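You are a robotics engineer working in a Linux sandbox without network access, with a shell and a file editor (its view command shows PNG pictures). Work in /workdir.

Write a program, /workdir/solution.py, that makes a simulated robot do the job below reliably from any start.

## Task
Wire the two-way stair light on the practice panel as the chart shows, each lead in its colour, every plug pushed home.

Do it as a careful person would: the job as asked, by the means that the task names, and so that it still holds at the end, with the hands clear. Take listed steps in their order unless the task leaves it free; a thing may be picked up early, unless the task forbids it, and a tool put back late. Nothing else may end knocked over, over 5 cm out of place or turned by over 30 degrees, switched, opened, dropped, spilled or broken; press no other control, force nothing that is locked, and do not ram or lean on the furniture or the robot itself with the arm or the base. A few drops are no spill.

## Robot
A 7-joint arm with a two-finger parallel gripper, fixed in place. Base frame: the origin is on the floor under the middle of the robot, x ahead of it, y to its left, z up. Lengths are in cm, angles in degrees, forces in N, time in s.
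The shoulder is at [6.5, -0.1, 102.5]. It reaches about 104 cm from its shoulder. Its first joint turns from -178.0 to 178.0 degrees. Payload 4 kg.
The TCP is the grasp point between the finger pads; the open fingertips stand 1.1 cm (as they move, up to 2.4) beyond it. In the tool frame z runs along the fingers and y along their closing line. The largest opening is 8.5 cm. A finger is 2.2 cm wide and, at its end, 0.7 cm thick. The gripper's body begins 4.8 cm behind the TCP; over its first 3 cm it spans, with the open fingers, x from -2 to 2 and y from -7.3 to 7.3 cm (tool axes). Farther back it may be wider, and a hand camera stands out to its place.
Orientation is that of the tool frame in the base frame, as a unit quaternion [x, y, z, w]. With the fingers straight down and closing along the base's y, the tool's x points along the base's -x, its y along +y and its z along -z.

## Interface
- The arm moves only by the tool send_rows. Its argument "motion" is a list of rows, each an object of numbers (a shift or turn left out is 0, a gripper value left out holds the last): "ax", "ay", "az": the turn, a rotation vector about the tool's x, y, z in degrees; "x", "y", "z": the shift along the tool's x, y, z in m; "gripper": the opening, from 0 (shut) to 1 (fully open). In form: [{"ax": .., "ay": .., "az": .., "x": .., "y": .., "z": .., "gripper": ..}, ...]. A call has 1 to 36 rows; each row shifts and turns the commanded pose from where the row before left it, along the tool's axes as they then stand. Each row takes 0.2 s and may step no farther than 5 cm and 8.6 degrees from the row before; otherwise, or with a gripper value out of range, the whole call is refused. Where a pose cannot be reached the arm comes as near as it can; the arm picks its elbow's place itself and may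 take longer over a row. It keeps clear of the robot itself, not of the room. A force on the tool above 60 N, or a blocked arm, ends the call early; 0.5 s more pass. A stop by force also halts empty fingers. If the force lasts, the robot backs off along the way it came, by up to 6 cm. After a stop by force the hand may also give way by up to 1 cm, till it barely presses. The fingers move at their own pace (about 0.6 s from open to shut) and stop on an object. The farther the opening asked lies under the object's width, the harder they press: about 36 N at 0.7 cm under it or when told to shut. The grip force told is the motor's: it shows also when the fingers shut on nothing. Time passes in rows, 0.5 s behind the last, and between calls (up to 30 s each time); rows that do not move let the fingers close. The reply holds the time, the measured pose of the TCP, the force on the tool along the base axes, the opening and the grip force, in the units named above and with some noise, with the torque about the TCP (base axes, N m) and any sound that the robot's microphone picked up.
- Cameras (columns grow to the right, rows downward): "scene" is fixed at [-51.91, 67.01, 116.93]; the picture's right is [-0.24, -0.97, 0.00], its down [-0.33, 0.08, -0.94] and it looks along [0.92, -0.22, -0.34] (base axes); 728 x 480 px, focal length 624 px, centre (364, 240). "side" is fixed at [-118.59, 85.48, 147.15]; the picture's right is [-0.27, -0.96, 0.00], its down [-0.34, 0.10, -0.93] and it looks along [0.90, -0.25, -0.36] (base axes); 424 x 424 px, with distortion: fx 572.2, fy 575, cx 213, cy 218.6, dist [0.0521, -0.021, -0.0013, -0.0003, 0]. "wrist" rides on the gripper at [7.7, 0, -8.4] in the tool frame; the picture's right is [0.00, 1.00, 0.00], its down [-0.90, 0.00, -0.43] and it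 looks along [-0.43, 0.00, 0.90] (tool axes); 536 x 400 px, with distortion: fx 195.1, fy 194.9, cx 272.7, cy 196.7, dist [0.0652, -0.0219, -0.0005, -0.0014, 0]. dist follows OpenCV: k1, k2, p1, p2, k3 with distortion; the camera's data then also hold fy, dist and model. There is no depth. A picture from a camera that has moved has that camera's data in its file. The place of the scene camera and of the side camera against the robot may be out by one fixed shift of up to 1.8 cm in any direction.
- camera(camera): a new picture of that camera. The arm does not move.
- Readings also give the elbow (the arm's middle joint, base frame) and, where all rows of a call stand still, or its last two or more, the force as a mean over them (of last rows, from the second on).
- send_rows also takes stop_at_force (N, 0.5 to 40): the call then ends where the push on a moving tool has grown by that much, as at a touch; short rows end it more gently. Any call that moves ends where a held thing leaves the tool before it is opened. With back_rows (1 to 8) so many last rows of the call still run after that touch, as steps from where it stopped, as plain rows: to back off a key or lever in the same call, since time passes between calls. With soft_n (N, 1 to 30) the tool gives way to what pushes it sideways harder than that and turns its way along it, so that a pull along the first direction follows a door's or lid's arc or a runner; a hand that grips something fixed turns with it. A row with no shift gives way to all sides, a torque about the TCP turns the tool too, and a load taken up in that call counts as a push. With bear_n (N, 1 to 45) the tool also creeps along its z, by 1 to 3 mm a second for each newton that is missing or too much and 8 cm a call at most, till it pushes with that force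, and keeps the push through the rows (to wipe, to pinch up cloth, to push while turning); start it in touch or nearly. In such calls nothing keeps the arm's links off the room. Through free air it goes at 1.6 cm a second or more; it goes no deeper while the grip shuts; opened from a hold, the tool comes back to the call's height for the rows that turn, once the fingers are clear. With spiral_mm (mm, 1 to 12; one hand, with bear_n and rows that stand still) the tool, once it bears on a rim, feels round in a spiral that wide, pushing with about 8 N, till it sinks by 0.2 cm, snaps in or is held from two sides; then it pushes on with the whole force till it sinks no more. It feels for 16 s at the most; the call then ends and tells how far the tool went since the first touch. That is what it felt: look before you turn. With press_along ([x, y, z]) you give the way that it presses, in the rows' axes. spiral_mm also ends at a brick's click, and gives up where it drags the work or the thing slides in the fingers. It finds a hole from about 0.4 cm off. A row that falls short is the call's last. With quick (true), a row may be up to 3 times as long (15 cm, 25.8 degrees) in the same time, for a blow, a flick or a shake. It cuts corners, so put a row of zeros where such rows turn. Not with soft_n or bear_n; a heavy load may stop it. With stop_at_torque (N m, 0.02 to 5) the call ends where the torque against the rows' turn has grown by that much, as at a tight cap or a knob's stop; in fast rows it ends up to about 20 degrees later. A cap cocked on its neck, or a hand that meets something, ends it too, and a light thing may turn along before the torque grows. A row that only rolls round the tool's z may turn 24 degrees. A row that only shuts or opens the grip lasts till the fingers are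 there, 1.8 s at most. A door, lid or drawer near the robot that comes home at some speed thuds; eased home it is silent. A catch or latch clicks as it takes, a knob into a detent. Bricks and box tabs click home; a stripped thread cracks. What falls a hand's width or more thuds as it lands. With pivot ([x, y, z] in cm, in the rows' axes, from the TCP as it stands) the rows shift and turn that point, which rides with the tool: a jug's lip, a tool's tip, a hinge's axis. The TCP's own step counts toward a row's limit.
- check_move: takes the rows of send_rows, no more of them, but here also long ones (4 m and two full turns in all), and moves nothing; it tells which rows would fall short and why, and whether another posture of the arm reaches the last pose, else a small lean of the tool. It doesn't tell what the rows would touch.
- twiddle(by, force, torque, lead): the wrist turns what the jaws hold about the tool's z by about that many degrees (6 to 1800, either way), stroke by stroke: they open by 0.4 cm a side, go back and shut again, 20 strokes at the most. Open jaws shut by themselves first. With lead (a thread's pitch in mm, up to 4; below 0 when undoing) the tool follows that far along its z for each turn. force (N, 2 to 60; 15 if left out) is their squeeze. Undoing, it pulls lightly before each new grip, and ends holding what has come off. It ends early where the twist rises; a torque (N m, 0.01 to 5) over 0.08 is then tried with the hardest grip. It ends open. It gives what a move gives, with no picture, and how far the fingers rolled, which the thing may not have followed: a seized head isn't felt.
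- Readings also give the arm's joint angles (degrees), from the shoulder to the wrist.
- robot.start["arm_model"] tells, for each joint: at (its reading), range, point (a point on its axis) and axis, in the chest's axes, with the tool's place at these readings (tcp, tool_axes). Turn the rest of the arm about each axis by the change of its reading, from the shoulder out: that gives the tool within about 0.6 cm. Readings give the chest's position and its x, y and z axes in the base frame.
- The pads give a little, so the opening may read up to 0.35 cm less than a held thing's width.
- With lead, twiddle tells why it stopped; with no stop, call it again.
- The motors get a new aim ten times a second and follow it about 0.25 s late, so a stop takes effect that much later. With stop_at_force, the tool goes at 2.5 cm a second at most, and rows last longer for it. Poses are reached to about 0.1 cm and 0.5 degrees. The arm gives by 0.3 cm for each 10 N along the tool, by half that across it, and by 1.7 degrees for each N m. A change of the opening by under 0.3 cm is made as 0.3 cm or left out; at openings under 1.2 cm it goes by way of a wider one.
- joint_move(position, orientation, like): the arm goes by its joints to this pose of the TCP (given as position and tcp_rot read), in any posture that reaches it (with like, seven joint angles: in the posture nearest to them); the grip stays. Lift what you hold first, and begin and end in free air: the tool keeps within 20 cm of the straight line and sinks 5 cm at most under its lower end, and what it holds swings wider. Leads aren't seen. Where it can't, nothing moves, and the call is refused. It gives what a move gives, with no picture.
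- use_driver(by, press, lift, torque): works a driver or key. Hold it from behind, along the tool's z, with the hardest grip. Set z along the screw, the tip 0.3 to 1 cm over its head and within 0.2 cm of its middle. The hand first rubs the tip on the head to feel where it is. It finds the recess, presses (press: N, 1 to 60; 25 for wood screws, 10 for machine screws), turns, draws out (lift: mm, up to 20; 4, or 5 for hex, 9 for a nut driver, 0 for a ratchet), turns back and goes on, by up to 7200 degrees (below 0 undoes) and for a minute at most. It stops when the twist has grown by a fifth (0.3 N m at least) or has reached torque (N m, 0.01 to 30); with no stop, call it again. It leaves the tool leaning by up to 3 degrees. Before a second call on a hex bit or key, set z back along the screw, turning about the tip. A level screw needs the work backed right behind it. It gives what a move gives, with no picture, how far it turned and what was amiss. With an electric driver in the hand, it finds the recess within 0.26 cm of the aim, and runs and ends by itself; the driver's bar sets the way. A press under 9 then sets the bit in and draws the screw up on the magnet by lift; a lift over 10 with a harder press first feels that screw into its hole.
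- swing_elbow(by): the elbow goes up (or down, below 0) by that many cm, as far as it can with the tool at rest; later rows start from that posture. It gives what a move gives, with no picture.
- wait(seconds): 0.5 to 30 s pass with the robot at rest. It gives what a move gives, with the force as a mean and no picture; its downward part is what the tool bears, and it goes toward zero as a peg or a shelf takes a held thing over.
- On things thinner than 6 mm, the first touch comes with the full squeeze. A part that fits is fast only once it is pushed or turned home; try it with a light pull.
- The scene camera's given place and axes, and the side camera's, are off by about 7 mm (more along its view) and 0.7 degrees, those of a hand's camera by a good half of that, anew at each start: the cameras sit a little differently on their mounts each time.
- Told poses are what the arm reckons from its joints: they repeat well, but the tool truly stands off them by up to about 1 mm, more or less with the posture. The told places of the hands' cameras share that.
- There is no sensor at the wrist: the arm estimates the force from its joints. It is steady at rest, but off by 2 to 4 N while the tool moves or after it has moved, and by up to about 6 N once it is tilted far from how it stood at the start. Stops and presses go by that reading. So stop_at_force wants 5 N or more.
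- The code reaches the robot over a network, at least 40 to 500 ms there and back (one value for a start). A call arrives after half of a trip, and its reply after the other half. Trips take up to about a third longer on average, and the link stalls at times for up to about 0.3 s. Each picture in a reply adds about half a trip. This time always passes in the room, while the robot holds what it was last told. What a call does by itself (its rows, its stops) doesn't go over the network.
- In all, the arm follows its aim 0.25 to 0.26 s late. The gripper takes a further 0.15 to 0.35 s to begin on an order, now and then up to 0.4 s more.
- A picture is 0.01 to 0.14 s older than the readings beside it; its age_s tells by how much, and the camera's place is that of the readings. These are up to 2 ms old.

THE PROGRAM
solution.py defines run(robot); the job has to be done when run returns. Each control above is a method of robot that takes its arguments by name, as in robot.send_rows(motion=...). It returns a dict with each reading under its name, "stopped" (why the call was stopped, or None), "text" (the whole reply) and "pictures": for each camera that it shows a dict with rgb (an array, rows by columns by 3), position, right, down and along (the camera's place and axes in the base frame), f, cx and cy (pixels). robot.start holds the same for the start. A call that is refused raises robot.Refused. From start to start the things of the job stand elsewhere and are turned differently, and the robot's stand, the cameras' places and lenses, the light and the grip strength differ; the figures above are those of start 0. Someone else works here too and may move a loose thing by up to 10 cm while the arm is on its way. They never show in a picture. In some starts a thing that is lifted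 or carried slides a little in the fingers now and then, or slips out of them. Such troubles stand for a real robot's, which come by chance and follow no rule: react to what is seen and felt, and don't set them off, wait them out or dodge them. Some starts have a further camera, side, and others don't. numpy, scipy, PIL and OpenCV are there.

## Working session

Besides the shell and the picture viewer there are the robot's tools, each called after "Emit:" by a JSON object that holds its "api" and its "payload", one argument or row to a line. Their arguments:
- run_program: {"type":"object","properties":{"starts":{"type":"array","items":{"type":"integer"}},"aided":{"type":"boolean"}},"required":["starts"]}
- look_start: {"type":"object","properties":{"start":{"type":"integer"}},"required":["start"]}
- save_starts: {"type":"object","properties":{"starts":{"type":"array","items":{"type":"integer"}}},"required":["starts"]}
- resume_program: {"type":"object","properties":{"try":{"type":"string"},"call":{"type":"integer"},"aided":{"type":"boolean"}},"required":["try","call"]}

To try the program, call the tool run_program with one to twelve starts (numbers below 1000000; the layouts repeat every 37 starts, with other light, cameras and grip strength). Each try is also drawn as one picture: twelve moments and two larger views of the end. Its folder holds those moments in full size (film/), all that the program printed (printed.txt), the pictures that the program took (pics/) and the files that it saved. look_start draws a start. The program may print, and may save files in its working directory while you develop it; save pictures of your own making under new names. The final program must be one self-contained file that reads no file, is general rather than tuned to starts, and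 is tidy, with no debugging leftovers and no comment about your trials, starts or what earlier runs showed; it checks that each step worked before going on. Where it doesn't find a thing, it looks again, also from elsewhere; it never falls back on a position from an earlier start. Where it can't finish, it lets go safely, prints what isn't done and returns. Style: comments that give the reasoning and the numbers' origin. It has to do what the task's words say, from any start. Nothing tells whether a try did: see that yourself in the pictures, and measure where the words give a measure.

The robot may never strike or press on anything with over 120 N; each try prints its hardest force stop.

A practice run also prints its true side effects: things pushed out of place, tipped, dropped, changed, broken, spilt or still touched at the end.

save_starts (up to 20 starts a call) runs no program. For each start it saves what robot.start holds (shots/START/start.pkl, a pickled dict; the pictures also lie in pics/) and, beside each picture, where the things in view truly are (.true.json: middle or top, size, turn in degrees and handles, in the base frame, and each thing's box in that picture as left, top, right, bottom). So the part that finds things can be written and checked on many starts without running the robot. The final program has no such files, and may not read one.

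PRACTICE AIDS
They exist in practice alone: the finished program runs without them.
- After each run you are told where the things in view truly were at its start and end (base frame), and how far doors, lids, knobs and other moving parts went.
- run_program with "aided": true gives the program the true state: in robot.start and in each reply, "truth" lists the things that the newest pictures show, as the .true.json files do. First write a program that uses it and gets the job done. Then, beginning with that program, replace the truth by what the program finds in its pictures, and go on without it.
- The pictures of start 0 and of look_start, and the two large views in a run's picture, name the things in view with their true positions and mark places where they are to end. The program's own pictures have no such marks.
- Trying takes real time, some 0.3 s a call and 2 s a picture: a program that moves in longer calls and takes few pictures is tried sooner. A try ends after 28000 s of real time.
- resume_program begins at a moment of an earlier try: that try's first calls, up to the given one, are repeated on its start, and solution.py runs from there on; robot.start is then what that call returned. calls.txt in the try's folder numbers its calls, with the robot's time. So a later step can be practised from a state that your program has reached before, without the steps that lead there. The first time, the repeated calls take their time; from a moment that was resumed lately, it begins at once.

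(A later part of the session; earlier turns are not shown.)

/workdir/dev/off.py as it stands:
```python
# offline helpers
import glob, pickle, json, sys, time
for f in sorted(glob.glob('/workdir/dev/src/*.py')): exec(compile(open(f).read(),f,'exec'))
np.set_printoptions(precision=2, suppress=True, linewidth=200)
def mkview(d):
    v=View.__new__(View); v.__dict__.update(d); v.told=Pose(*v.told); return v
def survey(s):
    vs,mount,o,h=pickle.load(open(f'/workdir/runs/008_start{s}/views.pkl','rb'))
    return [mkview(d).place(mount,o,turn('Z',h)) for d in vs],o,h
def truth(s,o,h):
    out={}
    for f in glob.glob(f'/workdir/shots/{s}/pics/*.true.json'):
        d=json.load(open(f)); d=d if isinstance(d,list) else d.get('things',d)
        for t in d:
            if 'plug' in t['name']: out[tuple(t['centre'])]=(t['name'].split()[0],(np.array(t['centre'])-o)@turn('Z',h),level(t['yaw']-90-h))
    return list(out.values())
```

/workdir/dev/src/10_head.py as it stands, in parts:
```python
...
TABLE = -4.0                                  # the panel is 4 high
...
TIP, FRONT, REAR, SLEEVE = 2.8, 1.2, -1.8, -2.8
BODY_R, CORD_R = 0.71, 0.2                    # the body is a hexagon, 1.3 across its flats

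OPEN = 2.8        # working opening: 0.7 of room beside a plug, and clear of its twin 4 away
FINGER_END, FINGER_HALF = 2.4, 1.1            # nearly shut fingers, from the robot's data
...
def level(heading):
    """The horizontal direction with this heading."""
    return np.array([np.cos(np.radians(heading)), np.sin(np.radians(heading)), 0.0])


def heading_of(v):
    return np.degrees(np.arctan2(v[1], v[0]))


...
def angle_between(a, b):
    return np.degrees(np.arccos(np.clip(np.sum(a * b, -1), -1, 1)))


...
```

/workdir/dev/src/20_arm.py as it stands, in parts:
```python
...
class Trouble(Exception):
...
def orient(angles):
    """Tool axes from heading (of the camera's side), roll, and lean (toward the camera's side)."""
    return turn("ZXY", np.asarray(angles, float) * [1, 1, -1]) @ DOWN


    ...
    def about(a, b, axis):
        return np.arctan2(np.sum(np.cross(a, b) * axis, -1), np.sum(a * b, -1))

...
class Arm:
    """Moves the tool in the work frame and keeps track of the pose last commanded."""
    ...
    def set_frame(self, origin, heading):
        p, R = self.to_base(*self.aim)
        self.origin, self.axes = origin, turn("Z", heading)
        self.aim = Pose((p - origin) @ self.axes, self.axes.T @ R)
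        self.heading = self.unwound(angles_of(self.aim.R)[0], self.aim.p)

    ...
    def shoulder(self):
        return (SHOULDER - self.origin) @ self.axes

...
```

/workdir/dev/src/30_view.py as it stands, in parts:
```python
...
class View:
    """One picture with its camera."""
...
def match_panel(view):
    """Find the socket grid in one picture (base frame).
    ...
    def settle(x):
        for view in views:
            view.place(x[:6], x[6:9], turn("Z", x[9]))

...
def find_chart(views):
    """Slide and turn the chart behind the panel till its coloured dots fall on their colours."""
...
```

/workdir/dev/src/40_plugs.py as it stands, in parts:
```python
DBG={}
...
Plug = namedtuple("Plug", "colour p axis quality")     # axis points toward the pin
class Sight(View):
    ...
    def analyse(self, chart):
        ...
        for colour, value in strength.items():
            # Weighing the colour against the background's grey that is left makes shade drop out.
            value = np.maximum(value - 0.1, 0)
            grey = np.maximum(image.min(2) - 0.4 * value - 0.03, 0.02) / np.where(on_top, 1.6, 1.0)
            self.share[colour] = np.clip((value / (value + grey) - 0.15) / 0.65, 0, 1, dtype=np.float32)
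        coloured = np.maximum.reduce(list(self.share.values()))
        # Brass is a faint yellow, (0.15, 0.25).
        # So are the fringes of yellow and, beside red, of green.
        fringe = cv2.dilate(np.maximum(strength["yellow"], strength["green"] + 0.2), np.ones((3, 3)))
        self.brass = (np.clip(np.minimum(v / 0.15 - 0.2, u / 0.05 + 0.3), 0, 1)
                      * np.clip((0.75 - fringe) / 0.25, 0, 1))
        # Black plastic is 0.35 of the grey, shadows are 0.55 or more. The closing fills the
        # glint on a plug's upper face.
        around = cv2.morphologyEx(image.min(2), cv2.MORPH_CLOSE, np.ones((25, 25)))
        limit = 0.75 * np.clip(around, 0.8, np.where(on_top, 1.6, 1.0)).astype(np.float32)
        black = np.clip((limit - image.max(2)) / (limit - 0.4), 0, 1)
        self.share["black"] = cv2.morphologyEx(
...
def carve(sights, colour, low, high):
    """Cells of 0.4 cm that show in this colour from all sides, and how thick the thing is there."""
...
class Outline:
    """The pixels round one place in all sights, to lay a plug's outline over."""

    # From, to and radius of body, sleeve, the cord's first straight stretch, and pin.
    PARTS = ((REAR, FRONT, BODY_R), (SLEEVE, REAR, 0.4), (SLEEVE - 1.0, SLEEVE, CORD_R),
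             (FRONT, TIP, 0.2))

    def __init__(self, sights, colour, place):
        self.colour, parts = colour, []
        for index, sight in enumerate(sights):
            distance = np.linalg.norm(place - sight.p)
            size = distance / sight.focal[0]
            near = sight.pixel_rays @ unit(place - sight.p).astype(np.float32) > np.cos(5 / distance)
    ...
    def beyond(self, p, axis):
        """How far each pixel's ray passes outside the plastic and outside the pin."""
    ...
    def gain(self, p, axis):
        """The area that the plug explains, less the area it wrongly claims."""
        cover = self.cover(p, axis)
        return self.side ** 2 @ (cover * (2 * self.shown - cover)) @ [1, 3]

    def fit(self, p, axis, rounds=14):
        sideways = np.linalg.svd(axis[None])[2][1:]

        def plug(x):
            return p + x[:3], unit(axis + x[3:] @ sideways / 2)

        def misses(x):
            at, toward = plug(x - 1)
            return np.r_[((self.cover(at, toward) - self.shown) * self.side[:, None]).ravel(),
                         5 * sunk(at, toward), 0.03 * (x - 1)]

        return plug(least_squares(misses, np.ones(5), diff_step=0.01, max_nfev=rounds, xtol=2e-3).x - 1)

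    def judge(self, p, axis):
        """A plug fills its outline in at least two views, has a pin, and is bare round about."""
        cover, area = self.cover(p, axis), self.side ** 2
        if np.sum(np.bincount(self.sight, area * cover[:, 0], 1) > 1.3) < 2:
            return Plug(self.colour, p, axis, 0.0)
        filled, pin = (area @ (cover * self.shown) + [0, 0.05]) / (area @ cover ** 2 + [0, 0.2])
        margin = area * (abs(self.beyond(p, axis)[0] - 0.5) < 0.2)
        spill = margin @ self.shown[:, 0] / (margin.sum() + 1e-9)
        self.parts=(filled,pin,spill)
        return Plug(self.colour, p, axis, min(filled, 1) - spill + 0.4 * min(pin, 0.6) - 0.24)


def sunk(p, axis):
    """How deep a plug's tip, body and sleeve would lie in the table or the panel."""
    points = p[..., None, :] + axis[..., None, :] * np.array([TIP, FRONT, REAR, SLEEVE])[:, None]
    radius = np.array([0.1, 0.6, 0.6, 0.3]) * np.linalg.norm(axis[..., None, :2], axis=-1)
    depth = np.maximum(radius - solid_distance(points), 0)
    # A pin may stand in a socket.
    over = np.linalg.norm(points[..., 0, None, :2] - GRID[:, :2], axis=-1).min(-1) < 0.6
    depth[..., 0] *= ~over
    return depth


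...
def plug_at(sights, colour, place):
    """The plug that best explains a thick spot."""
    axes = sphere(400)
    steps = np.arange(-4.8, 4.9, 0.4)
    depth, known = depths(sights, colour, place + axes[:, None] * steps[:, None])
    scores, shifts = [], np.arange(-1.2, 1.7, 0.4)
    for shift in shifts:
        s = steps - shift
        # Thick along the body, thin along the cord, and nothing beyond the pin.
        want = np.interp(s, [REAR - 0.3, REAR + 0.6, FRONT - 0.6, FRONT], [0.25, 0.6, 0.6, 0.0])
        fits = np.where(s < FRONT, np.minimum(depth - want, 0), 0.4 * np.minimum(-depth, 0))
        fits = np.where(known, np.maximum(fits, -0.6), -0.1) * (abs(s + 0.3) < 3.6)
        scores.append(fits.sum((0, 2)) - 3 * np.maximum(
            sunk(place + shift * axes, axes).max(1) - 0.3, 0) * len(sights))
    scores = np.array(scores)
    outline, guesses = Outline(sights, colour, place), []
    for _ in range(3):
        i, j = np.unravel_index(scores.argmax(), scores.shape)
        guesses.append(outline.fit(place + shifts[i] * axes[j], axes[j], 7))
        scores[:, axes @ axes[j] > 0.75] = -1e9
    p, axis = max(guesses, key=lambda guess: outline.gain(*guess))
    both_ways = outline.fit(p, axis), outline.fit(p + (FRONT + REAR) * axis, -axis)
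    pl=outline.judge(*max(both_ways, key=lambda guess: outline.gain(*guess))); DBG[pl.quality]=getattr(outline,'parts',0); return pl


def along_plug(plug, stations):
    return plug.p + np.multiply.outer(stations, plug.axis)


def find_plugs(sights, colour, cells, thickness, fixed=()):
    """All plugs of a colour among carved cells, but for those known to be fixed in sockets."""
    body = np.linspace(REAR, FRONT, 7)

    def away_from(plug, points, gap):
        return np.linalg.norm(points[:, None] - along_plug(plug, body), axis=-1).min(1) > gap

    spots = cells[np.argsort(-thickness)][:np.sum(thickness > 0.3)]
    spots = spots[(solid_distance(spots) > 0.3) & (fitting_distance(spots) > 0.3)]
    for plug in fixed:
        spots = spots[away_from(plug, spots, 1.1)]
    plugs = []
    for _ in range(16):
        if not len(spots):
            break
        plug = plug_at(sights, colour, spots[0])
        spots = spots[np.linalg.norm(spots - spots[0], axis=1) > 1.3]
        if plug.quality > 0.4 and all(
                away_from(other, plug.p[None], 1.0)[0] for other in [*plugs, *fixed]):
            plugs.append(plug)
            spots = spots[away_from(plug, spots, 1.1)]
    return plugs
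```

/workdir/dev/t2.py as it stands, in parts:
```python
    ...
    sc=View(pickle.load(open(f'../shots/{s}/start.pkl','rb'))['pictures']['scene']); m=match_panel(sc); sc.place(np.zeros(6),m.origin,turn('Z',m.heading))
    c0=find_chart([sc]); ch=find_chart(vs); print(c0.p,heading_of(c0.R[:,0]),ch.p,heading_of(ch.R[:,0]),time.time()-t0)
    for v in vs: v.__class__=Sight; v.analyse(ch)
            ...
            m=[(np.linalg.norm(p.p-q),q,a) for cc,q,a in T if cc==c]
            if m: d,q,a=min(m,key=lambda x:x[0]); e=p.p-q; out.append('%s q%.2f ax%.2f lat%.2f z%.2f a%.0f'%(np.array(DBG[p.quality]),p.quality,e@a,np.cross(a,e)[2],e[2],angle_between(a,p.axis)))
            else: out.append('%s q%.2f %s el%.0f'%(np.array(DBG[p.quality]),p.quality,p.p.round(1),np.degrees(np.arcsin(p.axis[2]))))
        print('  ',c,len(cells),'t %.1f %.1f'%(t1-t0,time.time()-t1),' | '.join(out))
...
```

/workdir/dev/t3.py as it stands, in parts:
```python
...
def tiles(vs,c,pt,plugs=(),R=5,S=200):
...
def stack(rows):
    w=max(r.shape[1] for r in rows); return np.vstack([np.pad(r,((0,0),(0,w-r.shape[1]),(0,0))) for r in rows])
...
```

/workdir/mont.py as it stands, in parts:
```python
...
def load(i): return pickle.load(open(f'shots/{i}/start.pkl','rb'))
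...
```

```bash
cd /workdir/dev; python - <<'EOF'
s=open('src/40_plugs.py').read()
def rep(a,b):
    global s
    assert s.count(a)==1,(s.count(a),a); s=s.replace(a,b)
rep("DBG={}\n","")
rep('strength["green"] + 0.2), np.ones((3, 3)))','strength["green"] + 0.2), np.ones((5, 5)))')
rep("(SLEEVE, REAR, 0.4), (SLEEVE - 1.0, SLEEVE, CORD_R),","(SLEEVE, REAR, 0.47), (SLEEVE - 1.0, SLEEVE, 0.26),")
rep("def fit(self, p, axis, rounds=14):","def fit(self, p, axis, rounds=14, height=None):")
rep('''            return np.r_[((self.cover(at, toward) - self.shown) * self.side[:, None]).ravel(),
                         5 * sunk(at, toward), 0.03 * (x - 1)]''','''            flat = [] if height is None else [20 * (at[2] - height), 40 * toward[2]]
            return np.r_[((self.cover(at, toward) - self.shown) * self.side[:, None]).ravel(),
                         5 * sunk(at, toward), 0.03 * (x - 1), flat]''')
a=s.index("    def judge(self"); b=s.index("def sunk(")
s=s[:a]+'''    def settle(self, p, axis):
        """Fit closely; a plug that may as well lie flat on the table or the panel does so."""
        free = self.fit(p, axis)
        height = LYING + (TABLE if free[0][2] < -1 else 0)
        if abs(free[0][2] - height) < 0.6 and abs(free[1][2]) < 0.3:
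            flat = self.fit(*free, height=height)
            if self.gain(*flat) > 0.94 * self.gain(*free):
                return flat
        return free

    def judge(self, p, axis, others=()):
        """A plug fills its outline in at least two views, has a pin, and is bare round about.

        Pixels that other plugs explain do not count: rays to two real plugs also cross in the air.
        """
        cover, area = self.cover(p, axis), self.side ** 2
        for other in others:
            if np.linalg.norm(other.p - p) < 15:
                area = area * (np.minimum(*self.beyond(other.p, other.axis)) > 0.15)
        if np.sum(np.bincount(self.sight, area * cover[:, 0] * self.shown[:, 0], 1) > 1.3) < 2:
            return Plug(self.colour, p, axis, 0.0)
        filled, pin = (area @ (cover * self.shown) + [0, 0.05]) / (area @ cover ** 2 + [0, 0.2])
        margin = area * (abs(self.beyond(p, axis)[0] - 0.5) < 0.2)
        spill = margin @ self.shown[:, 0] / (margin.sum() + 1e-9)
        return Plug(self.colour, p, axis, min(filled, 1) - spill + 0.4 * min(pin, 0.6) - 0.24)


'''+s[b:]
rep('''    """The plug that best explains a thick spot."""''','''    """The pixels round a thick spot, and the plug (middle, axis) that best explains them."""''')
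a=s.index("    both_ways = outline.fit"); b=s.index("def along_plug")
s=s[:a]+'''    both_ways = (p, axis), outline.fit(p + (FRONT + REAR) * axis, -axis, 7)
    return outline, outline.settle(*max(both_ways, key=lambda guess: outline.gain(*guess)))


'''+s[b:]
a=s.index("    plugs = []\n    for _ in range(16)")
s=s[:a]+'''    guesses = []
    while len(spots) and len(guesses) < 20:
        outline, pose = plug_at(sights, colour, spots[0])
        spots = spots[np.linalg.norm(spots - spots[0], axis=1) > 1.3]
        guesses.append((outline, pose))
        plug = outline.judge(*pose)
        if plug.quality > 0.8:
            spots = spots[away_from(plug, spots, 1.4)]
    plugs = list(fixed)
    for outline, pose in sorted(guesses, key=lambda guess: -guess[0].gain(*guess[1])):
        plug = outline.judge(*pose, plugs)
        if plug.quality > 0.55 and all(away_from(other, plug.p[None], 0.9)[0] for other in plugs):
            plugs.append(plug)
    return plugs[len(fixed):]


'''
open('src/40_plugs.py','w').write(s)
s=open('src/10_head.py').read()
rep("across its flats\n","across its flats\nLYING = 0.67                                  # height of a lying plug's axis\n")
open('src/10_head.py','w').write(s)
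s=open('t2.py').read()
s=s.replace("'%s q%.2f ax","'q%.2f ax").replace("%(np.array(DBG[p.quality]),p.quality","%(p.quality").replace("'%s q%.2f %s","'q%.2f %s").replace("angle_between(a,p.axis)))","min(angle_between(a,p.axis),angle_between(-a,p.axis))))").replace("; print(c0.p,heading_of(c0.R[:,0]),ch.p,heading_of(ch.R[:,0]),time.time()-t0)","")
open('t2.py','w').write(s)
EOF
export OMP_NUM_THREADS=1; python t2.py 9 13 5 > /tmp/a.txt & python t2.py 26 17 6 > /tmp/b.txt; wait; cat /tmp/a.txt /tmp/b.txt | sed 's/ z-\?0.0[0-9]//g'
cat > t5.py <<'EOF'
from off import *
class Rb: pass
for s in range(27):
    st=pickle.load(open(f'../shots/{s}/start.pkl','rb')); rb=Rb(); rb.start=st; arm=Arm(rb)
    m=match_panel(View(st['pictures']['scene'])); o=m.origin.copy(); m2=match_panel(View(st['pictures']['wrist'])); o=m2.origin; o[2]=78; h=m2.heading; arm.set_frame(o,h)
    out=[]
    for c,p,a in sorted(truth(s,o,h),key=lambda t:t[1][0]):
        if c!='red': continue
        if a[1]>0: a=-a
        al=[al for al in (50,60,70,80,90) if arm.margin(p+[0,0,2],orient([heading_of(-a),0,al-90]))[0]>3]
        out.append('%3.0f,%3.0f r%2.0f:%s'%(p[0],p[1],np.linalg.norm((p-arm.shoulder)[:2]),al[0] if al else '--'))
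    ins=[]
    for al in (50,60,70):
        ok=[ps for ps in range(0,181,10) if arm.margin(np.array([0,-4.2,3])-2*level(ps),orient([ps,0,al]))[0]<5]
        ins.append('%s'%((ok[0],ok[-1]) if ok else '',))
    print(s,arm.shoulder[:2].round(),' '.join(out[::2]+out[-1:]),*ins)
EOF
python t5.py
```

```text
9 analyse 2.5
   red 2304 t 0.1 6.7 q0.92 ax-0.25 lat0.02 a0 | q0.91 ax-0.28 lat0.01 z-0.12 a1 | q0.95 ax-0.27 lat-0.07 a1 | q0.98 ax-0.28 lat-0.17 a4 | q0.75 ax0.12 lat-0.03 z-0.32 a6 | q0.91 ax0.47 lat0.23 z-0.11 a3
   yellow 1713 t 0.0 2.2 q0.91 ax-0.07 lat0.06 a0 | q0.90 ax-0.12 lat-0.06 a0 | q0.88 ax-0.15 lat-0.00 a0 | q0.90 ax-0.09 lat-0.05 a0
   green 1079 t 0.0 3.9 q0.90 [21.4 -7.4 -3.3] el0 | q0.93 [ 24.4 -10.1  -3.3] el-0 | q0.65 [31.6  0.6 -1.2] el28
   black 1115 t 0.0 6.8 q0.96 [-28.5 -13.8  -3.3] el-0 | q0.96 [-24.7 -15.   -3.3] el0
13 analyse 1.9
   red 1888 t 0.0 7.2 q0.88 ax0.03 lat-0.03 z0.10 a3 | q0.90 ax0.05 lat0.06 a1 | q0.87 ax-0.14 lat0.05 z0.10 a0 | q0.91 ax-0.17 lat0.04 z0.10 a1 | q0.88 ax-0.31 lat0.01 z0.10 a0 | q0.86 ax-0.27 lat0.06 z0.10 a0
   yellow 654 t 0.0 2.8 q0.78 ax-1.74 lat0.04 z0.10 a1 | q0.77 ax-1.52 lat-0.03 z0.10 a0 | q0.79 ax-1.67 lat0.03 z0.10 a0 | q0.75 ax-1.44 lat-0.05 z0.10 a0
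   green 346 t 0.0 1.6 q0.88 [26.9 -6.  -3.3] el0 | q0.85 [23.  -7.  -3.3] el0
   black 775 t 0.0 4.4 q0.90 [-28.4 -12.1  -3.3] el0 | q0.91 [-24.5 -11.3  -3.3] el0 | q0.78 [-34.6   2.1  -3.3] el0
5 analyse 2.0
   red 1536 t 0.0 5.1 q0.90 ax-0.19 lat-0.00 a2 | q0.94 ax-0.19 lat-0.05 a1 | q0.95 ax-0.22 lat0.07 a1 | q0.94 ax-0.17 lat0.07 a1 | q0.95 ax-0.25 lat0.08 a0 | q0.91 ax-0.24 lat0.07 a0
   yellow 2112 t 0.0 4.1 q0.91 ax-0.11 lat-0.05 a0 | q0.91 ax-0.19 lat-0.03 a0 | q0.89 ax-0.13 lat0.05 a0 | q0.87 ax-0.07 lat0.06 a0
   green 580 t 0.0 5.5 q0.96 [ 28.8 -13.4  -3.3] el0 | q0.96 [ 24.9 -13.1  -3.3] el0
   black 620 t 0.0 2.2 q0.94 [-28.1  -5.   -3.3] el0 | q0.85 [-24.1  -4.5  -3.3] el0
26 analyse 2.1
   red 2697 t 0.0 5.8 q0.95 ax-0.32 lat0.01 a1 | q0.95 ax-0.18 lat0.02 a0 | q0.98 ax-0.14 lat-0.01 a1 | q0.93 ax-0.34 lat0.00 a0 | q0.91 ax-0.36 lat0.02 a0 | q0.95 ax-0.04 lat0.17 a1
   yellow 1677 t 0.0 3.2 q0.94 ax-0.30 lat0.00 a0 | q0.92 ax-0.22 lat-0.01 a1 | q0.89 ax-0.18 lat0.08 a0 | q0.90 ax-0.10 lat-0.04 a1
   green 1094 t 0.0 1.9 q0.95 [23.6 -9.7 -3.3] el0 | q0.91 [ 27.  -12.2  -3.3] el0
   black 1039 t 0.0 5.2 q0.96 [-30.3 -15.   -3.3] el0 | q0.97 [-26.3 -14.9  -3.3] el0
17 analyse 2.0
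   red 2788 t 0.0 5.7 q0.97 ax-0.24 lat0.05 z0.13 a1 | q0.95 ax-0.22 lat0.05 z0.15 a0 | q0.95 ax-0.21 lat0.04 z0.14 a2 | q0.97 ax-0.16 lat0.04 z0.14 a1 | q0.97 ax-0.20 lat0.08 z0.14 a0 | q0.82 ax-0.12 lat0.05 z0.14 a1
   yellow 1436 t 0.0 2.1 q0.94 ax-0.14 lat0.01 z0.14 a0 | q0.92 ax-0.06 lat0.01 z0.14 a1 | q0.92 ax-0.23 lat-0.02 z0.14 a0 | q0.91 ax-0.27 lat-0.01 z0.14 a0
   green 882 t 0.0 6.7 q0.97 [ 25.1 -13.   -3.3] el-0 | q0.98 [ 21.3 -14.2  -3.3] el0
   black 1257 t 0.0 5.9 q0.97 [-31.4 -10.6  -3.3] el0 | q0.96 [-28.1 -12.9  -3.3] el0 | q0.70 [-22.7  -3.1  -3.3] el0
6 analyse 2.0
   red 2126 t 0.0 6.2 q0.94 ax-0.10 lat0.05 a0 | q0.94 ax-0.07 lat0.03 a0 | q0.96 ax-0.13 lat0.04 a1 | q0.94 ax-0.04 lat-0.01 a2 | q0.98 ax-0.19 lat-0.04 a1 | q0.95 ax-0.14 lat0.06 a1
   yellow 1073 t 0.0 1.7 q0.91 ax-0.16 lat0.01 a0 | q0.92 ax-0.16 lat-0.01 a0 | q0.87 ax-0.08 lat-0.04 a0 | q0.86 ax-0.08 lat-0.06 a0
   green 561 t 0.0 1.8 q0.89 [25.9  0.6 -3.3] el0 | q0.94 [29.9  0.9 -3.3] el-0
   black 865 t 0.0 2.0 q0.93 [-27.3  -4.   -3.3] el0 | q0.87 [-23.4  -4.5  -3.3] el0
0 [  4. -58.] -49, -0 r79:-- -36,-14 r60:70  33, -2 r63:80  36, -3 r64:80  (90, 100) (90, 100)
1 [-16. -63.] -48,-13 r60:70 -36, -4 r62:70  30,-15 r67:80  34,-15 r69:90  (180, 180) (180, 180)
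2 [-11. -58.] -41, 10 r75:-- -37, -0 r64:70  36, -8 r69:90  40, -8 r72:90   (80, 80)
3 [ -7. -53.] -46, -6 r61:70 -34, -2 r58:60  32,-14 r56:60  36,-14 r58:60 (60, 100) (60, 100) (60, 100)
4 [ -6. -53.] -44, -3 r63:80 -39,-13 r52:50  33, -1 r65:70  36,  0 r68:80 (70, 100) (60, 100) (60, 100)
5 [ -1. -58.] -47,  3 r76:-- -37, -8 r62:60  30, -4 r63:70  34, -4 r65:80  (80, 90) (80, 100)
6 [ -6. -46.] -45,-16 r49:50 -36, -6 r51:50  33, -9 r54:50  37, -8 r57:50 (50, 120) (50, 120) (50, 110)
7 [  4. -48.] -45,  5 r72:90 -38,-15 r53:50  34,  8 r63:80  37,  5 r63:80 (70, 130) (60, 130) (70, 120)
8 [-17. -58.] -44,-10 r56:60 -37,-13 r49:50  36,  4 r81:--  39,  6 r85:--   (180, 180)
9 [-11. -48.] -50, -4 r58:50 -34, -5 r49:50  31,  2 r66:80  35,  1 r67:80 (50, 100) (50, 100) (50, 100)
10 [ -1. -63.] -39, -9 r66:80 -35,-10 r63:70  32,  0 r72:90  35, -2 r71:90   
11 [  3. -53.] -48, -7 r69:70 -37,  3 r69:90  32,  2 r62:70  35, -0 r62:70 (80, 110) (70, 120) (70, 110)
12 [  4. -59.] -42,-16 r63:50 -36, -2 r70:90  37,  3 r70:90  41,  3 r72:90  (90, 100) (90, 100)
13 [  4. -53.] -37,-12 r58:60 -33,-11 r56:60  34,  8 r68:90  37,  5 r68:90 (80, 110) (70, 120) (70, 110)
14 [ -6. -53.] -37,-13 r51:50 -33,-14 r47:50  32,  1 r67:80  36, -0 r68:80 (70, 100) (60, 100) (60, 100)
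15 [ -1. -53.] -50,  9 r79:-- -38, -3 r62:70  31,  5 r66:80  35,  4 r67:80 (70, 110) (70, 110) (70, 110)
16 [-10. -54.] -46,-11 r55:50 -35, -8 r52:50  34, -9 r63:60  37, -8 r66:70 (70, 90) (60, 100) (60, 100)
17 [ -7. -58.] -44, -7 r63:60 -27, -2 r59:70  38, -3 r71:90  41, -3 r73:--  (80, 90) (80, 90)
18 [ -1. -63.] -46, -1 r77:-- -36,  2 r74:--  34, -7 r66:80  37, -9 r66:80   
19 [-11. -58.] -40,  5 r69:90 -36,  5 r67:80  32,  3 r75:--  36,  2 r76:--  (70, 80) (70, 80)
20 [-16. -64.] -43,-15 r55:60 -36, -5 r62:70  33, -1 r80:--  37,  0 r83:-- (180, 180) (180, 180) (180, 180)
21 [ -7. -64.] -47,  4 r79:-- -37,  3 r74:--  32,-11 r65:70  35, -9 r69:80   
22 [ -2. -58.] -50, -6 r71:90 -37,-14 r57:50  35,  3 r72:90  38,  3 r73:--  (80, 90) (80, 100)
23 [ -1. -48.] -47, -5 r63:50 -37,-17 r48:50  35, -7 r54:60  38, -8 r56:60 (60, 120) (60, 120) (60, 120)
24 [-11. -53.] -43,  1 r63:80 -37,-12 r48:50  33,-15 r59:50  37,-14 r62:60 (60, 90) (60, 90) (60, 90)
25 [-12. -58.] -48, -8 r61:70 -37,-13 r52:50  32,-11 r64:80  36,-12 r66:80  (80, 80) (70, 80)
26 [ -1. -48.] -47,  2 r67:80 -36, -0 r59:60  37, -3 r59:60  43, -1 r64:60 (60, 120) (60, 120) (60, 120)
```

```bash
cd /workdir/dev; cat > t4.py <<'EOF'
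from t3 import *
vs,o,h=survey(13); ch=find_chart(vs)
for v in vs: v.__class__=Sight; v.analyse(ch)
cells,th,n=carve(vs,'yellow',(-55,-26,-3.6),(55,32,4)); pl=find_plugs(vs,'yellow',cells,th)
cv2.imwrite('../v/a.png',stack([tiles(vs,'yellow',pl[0].p,pl,5),tiles(vs,'black',np.array([-34.6,2.1,-3.3]),[],5)]))
EOF
python t4.py
```

```text
(no output)
```

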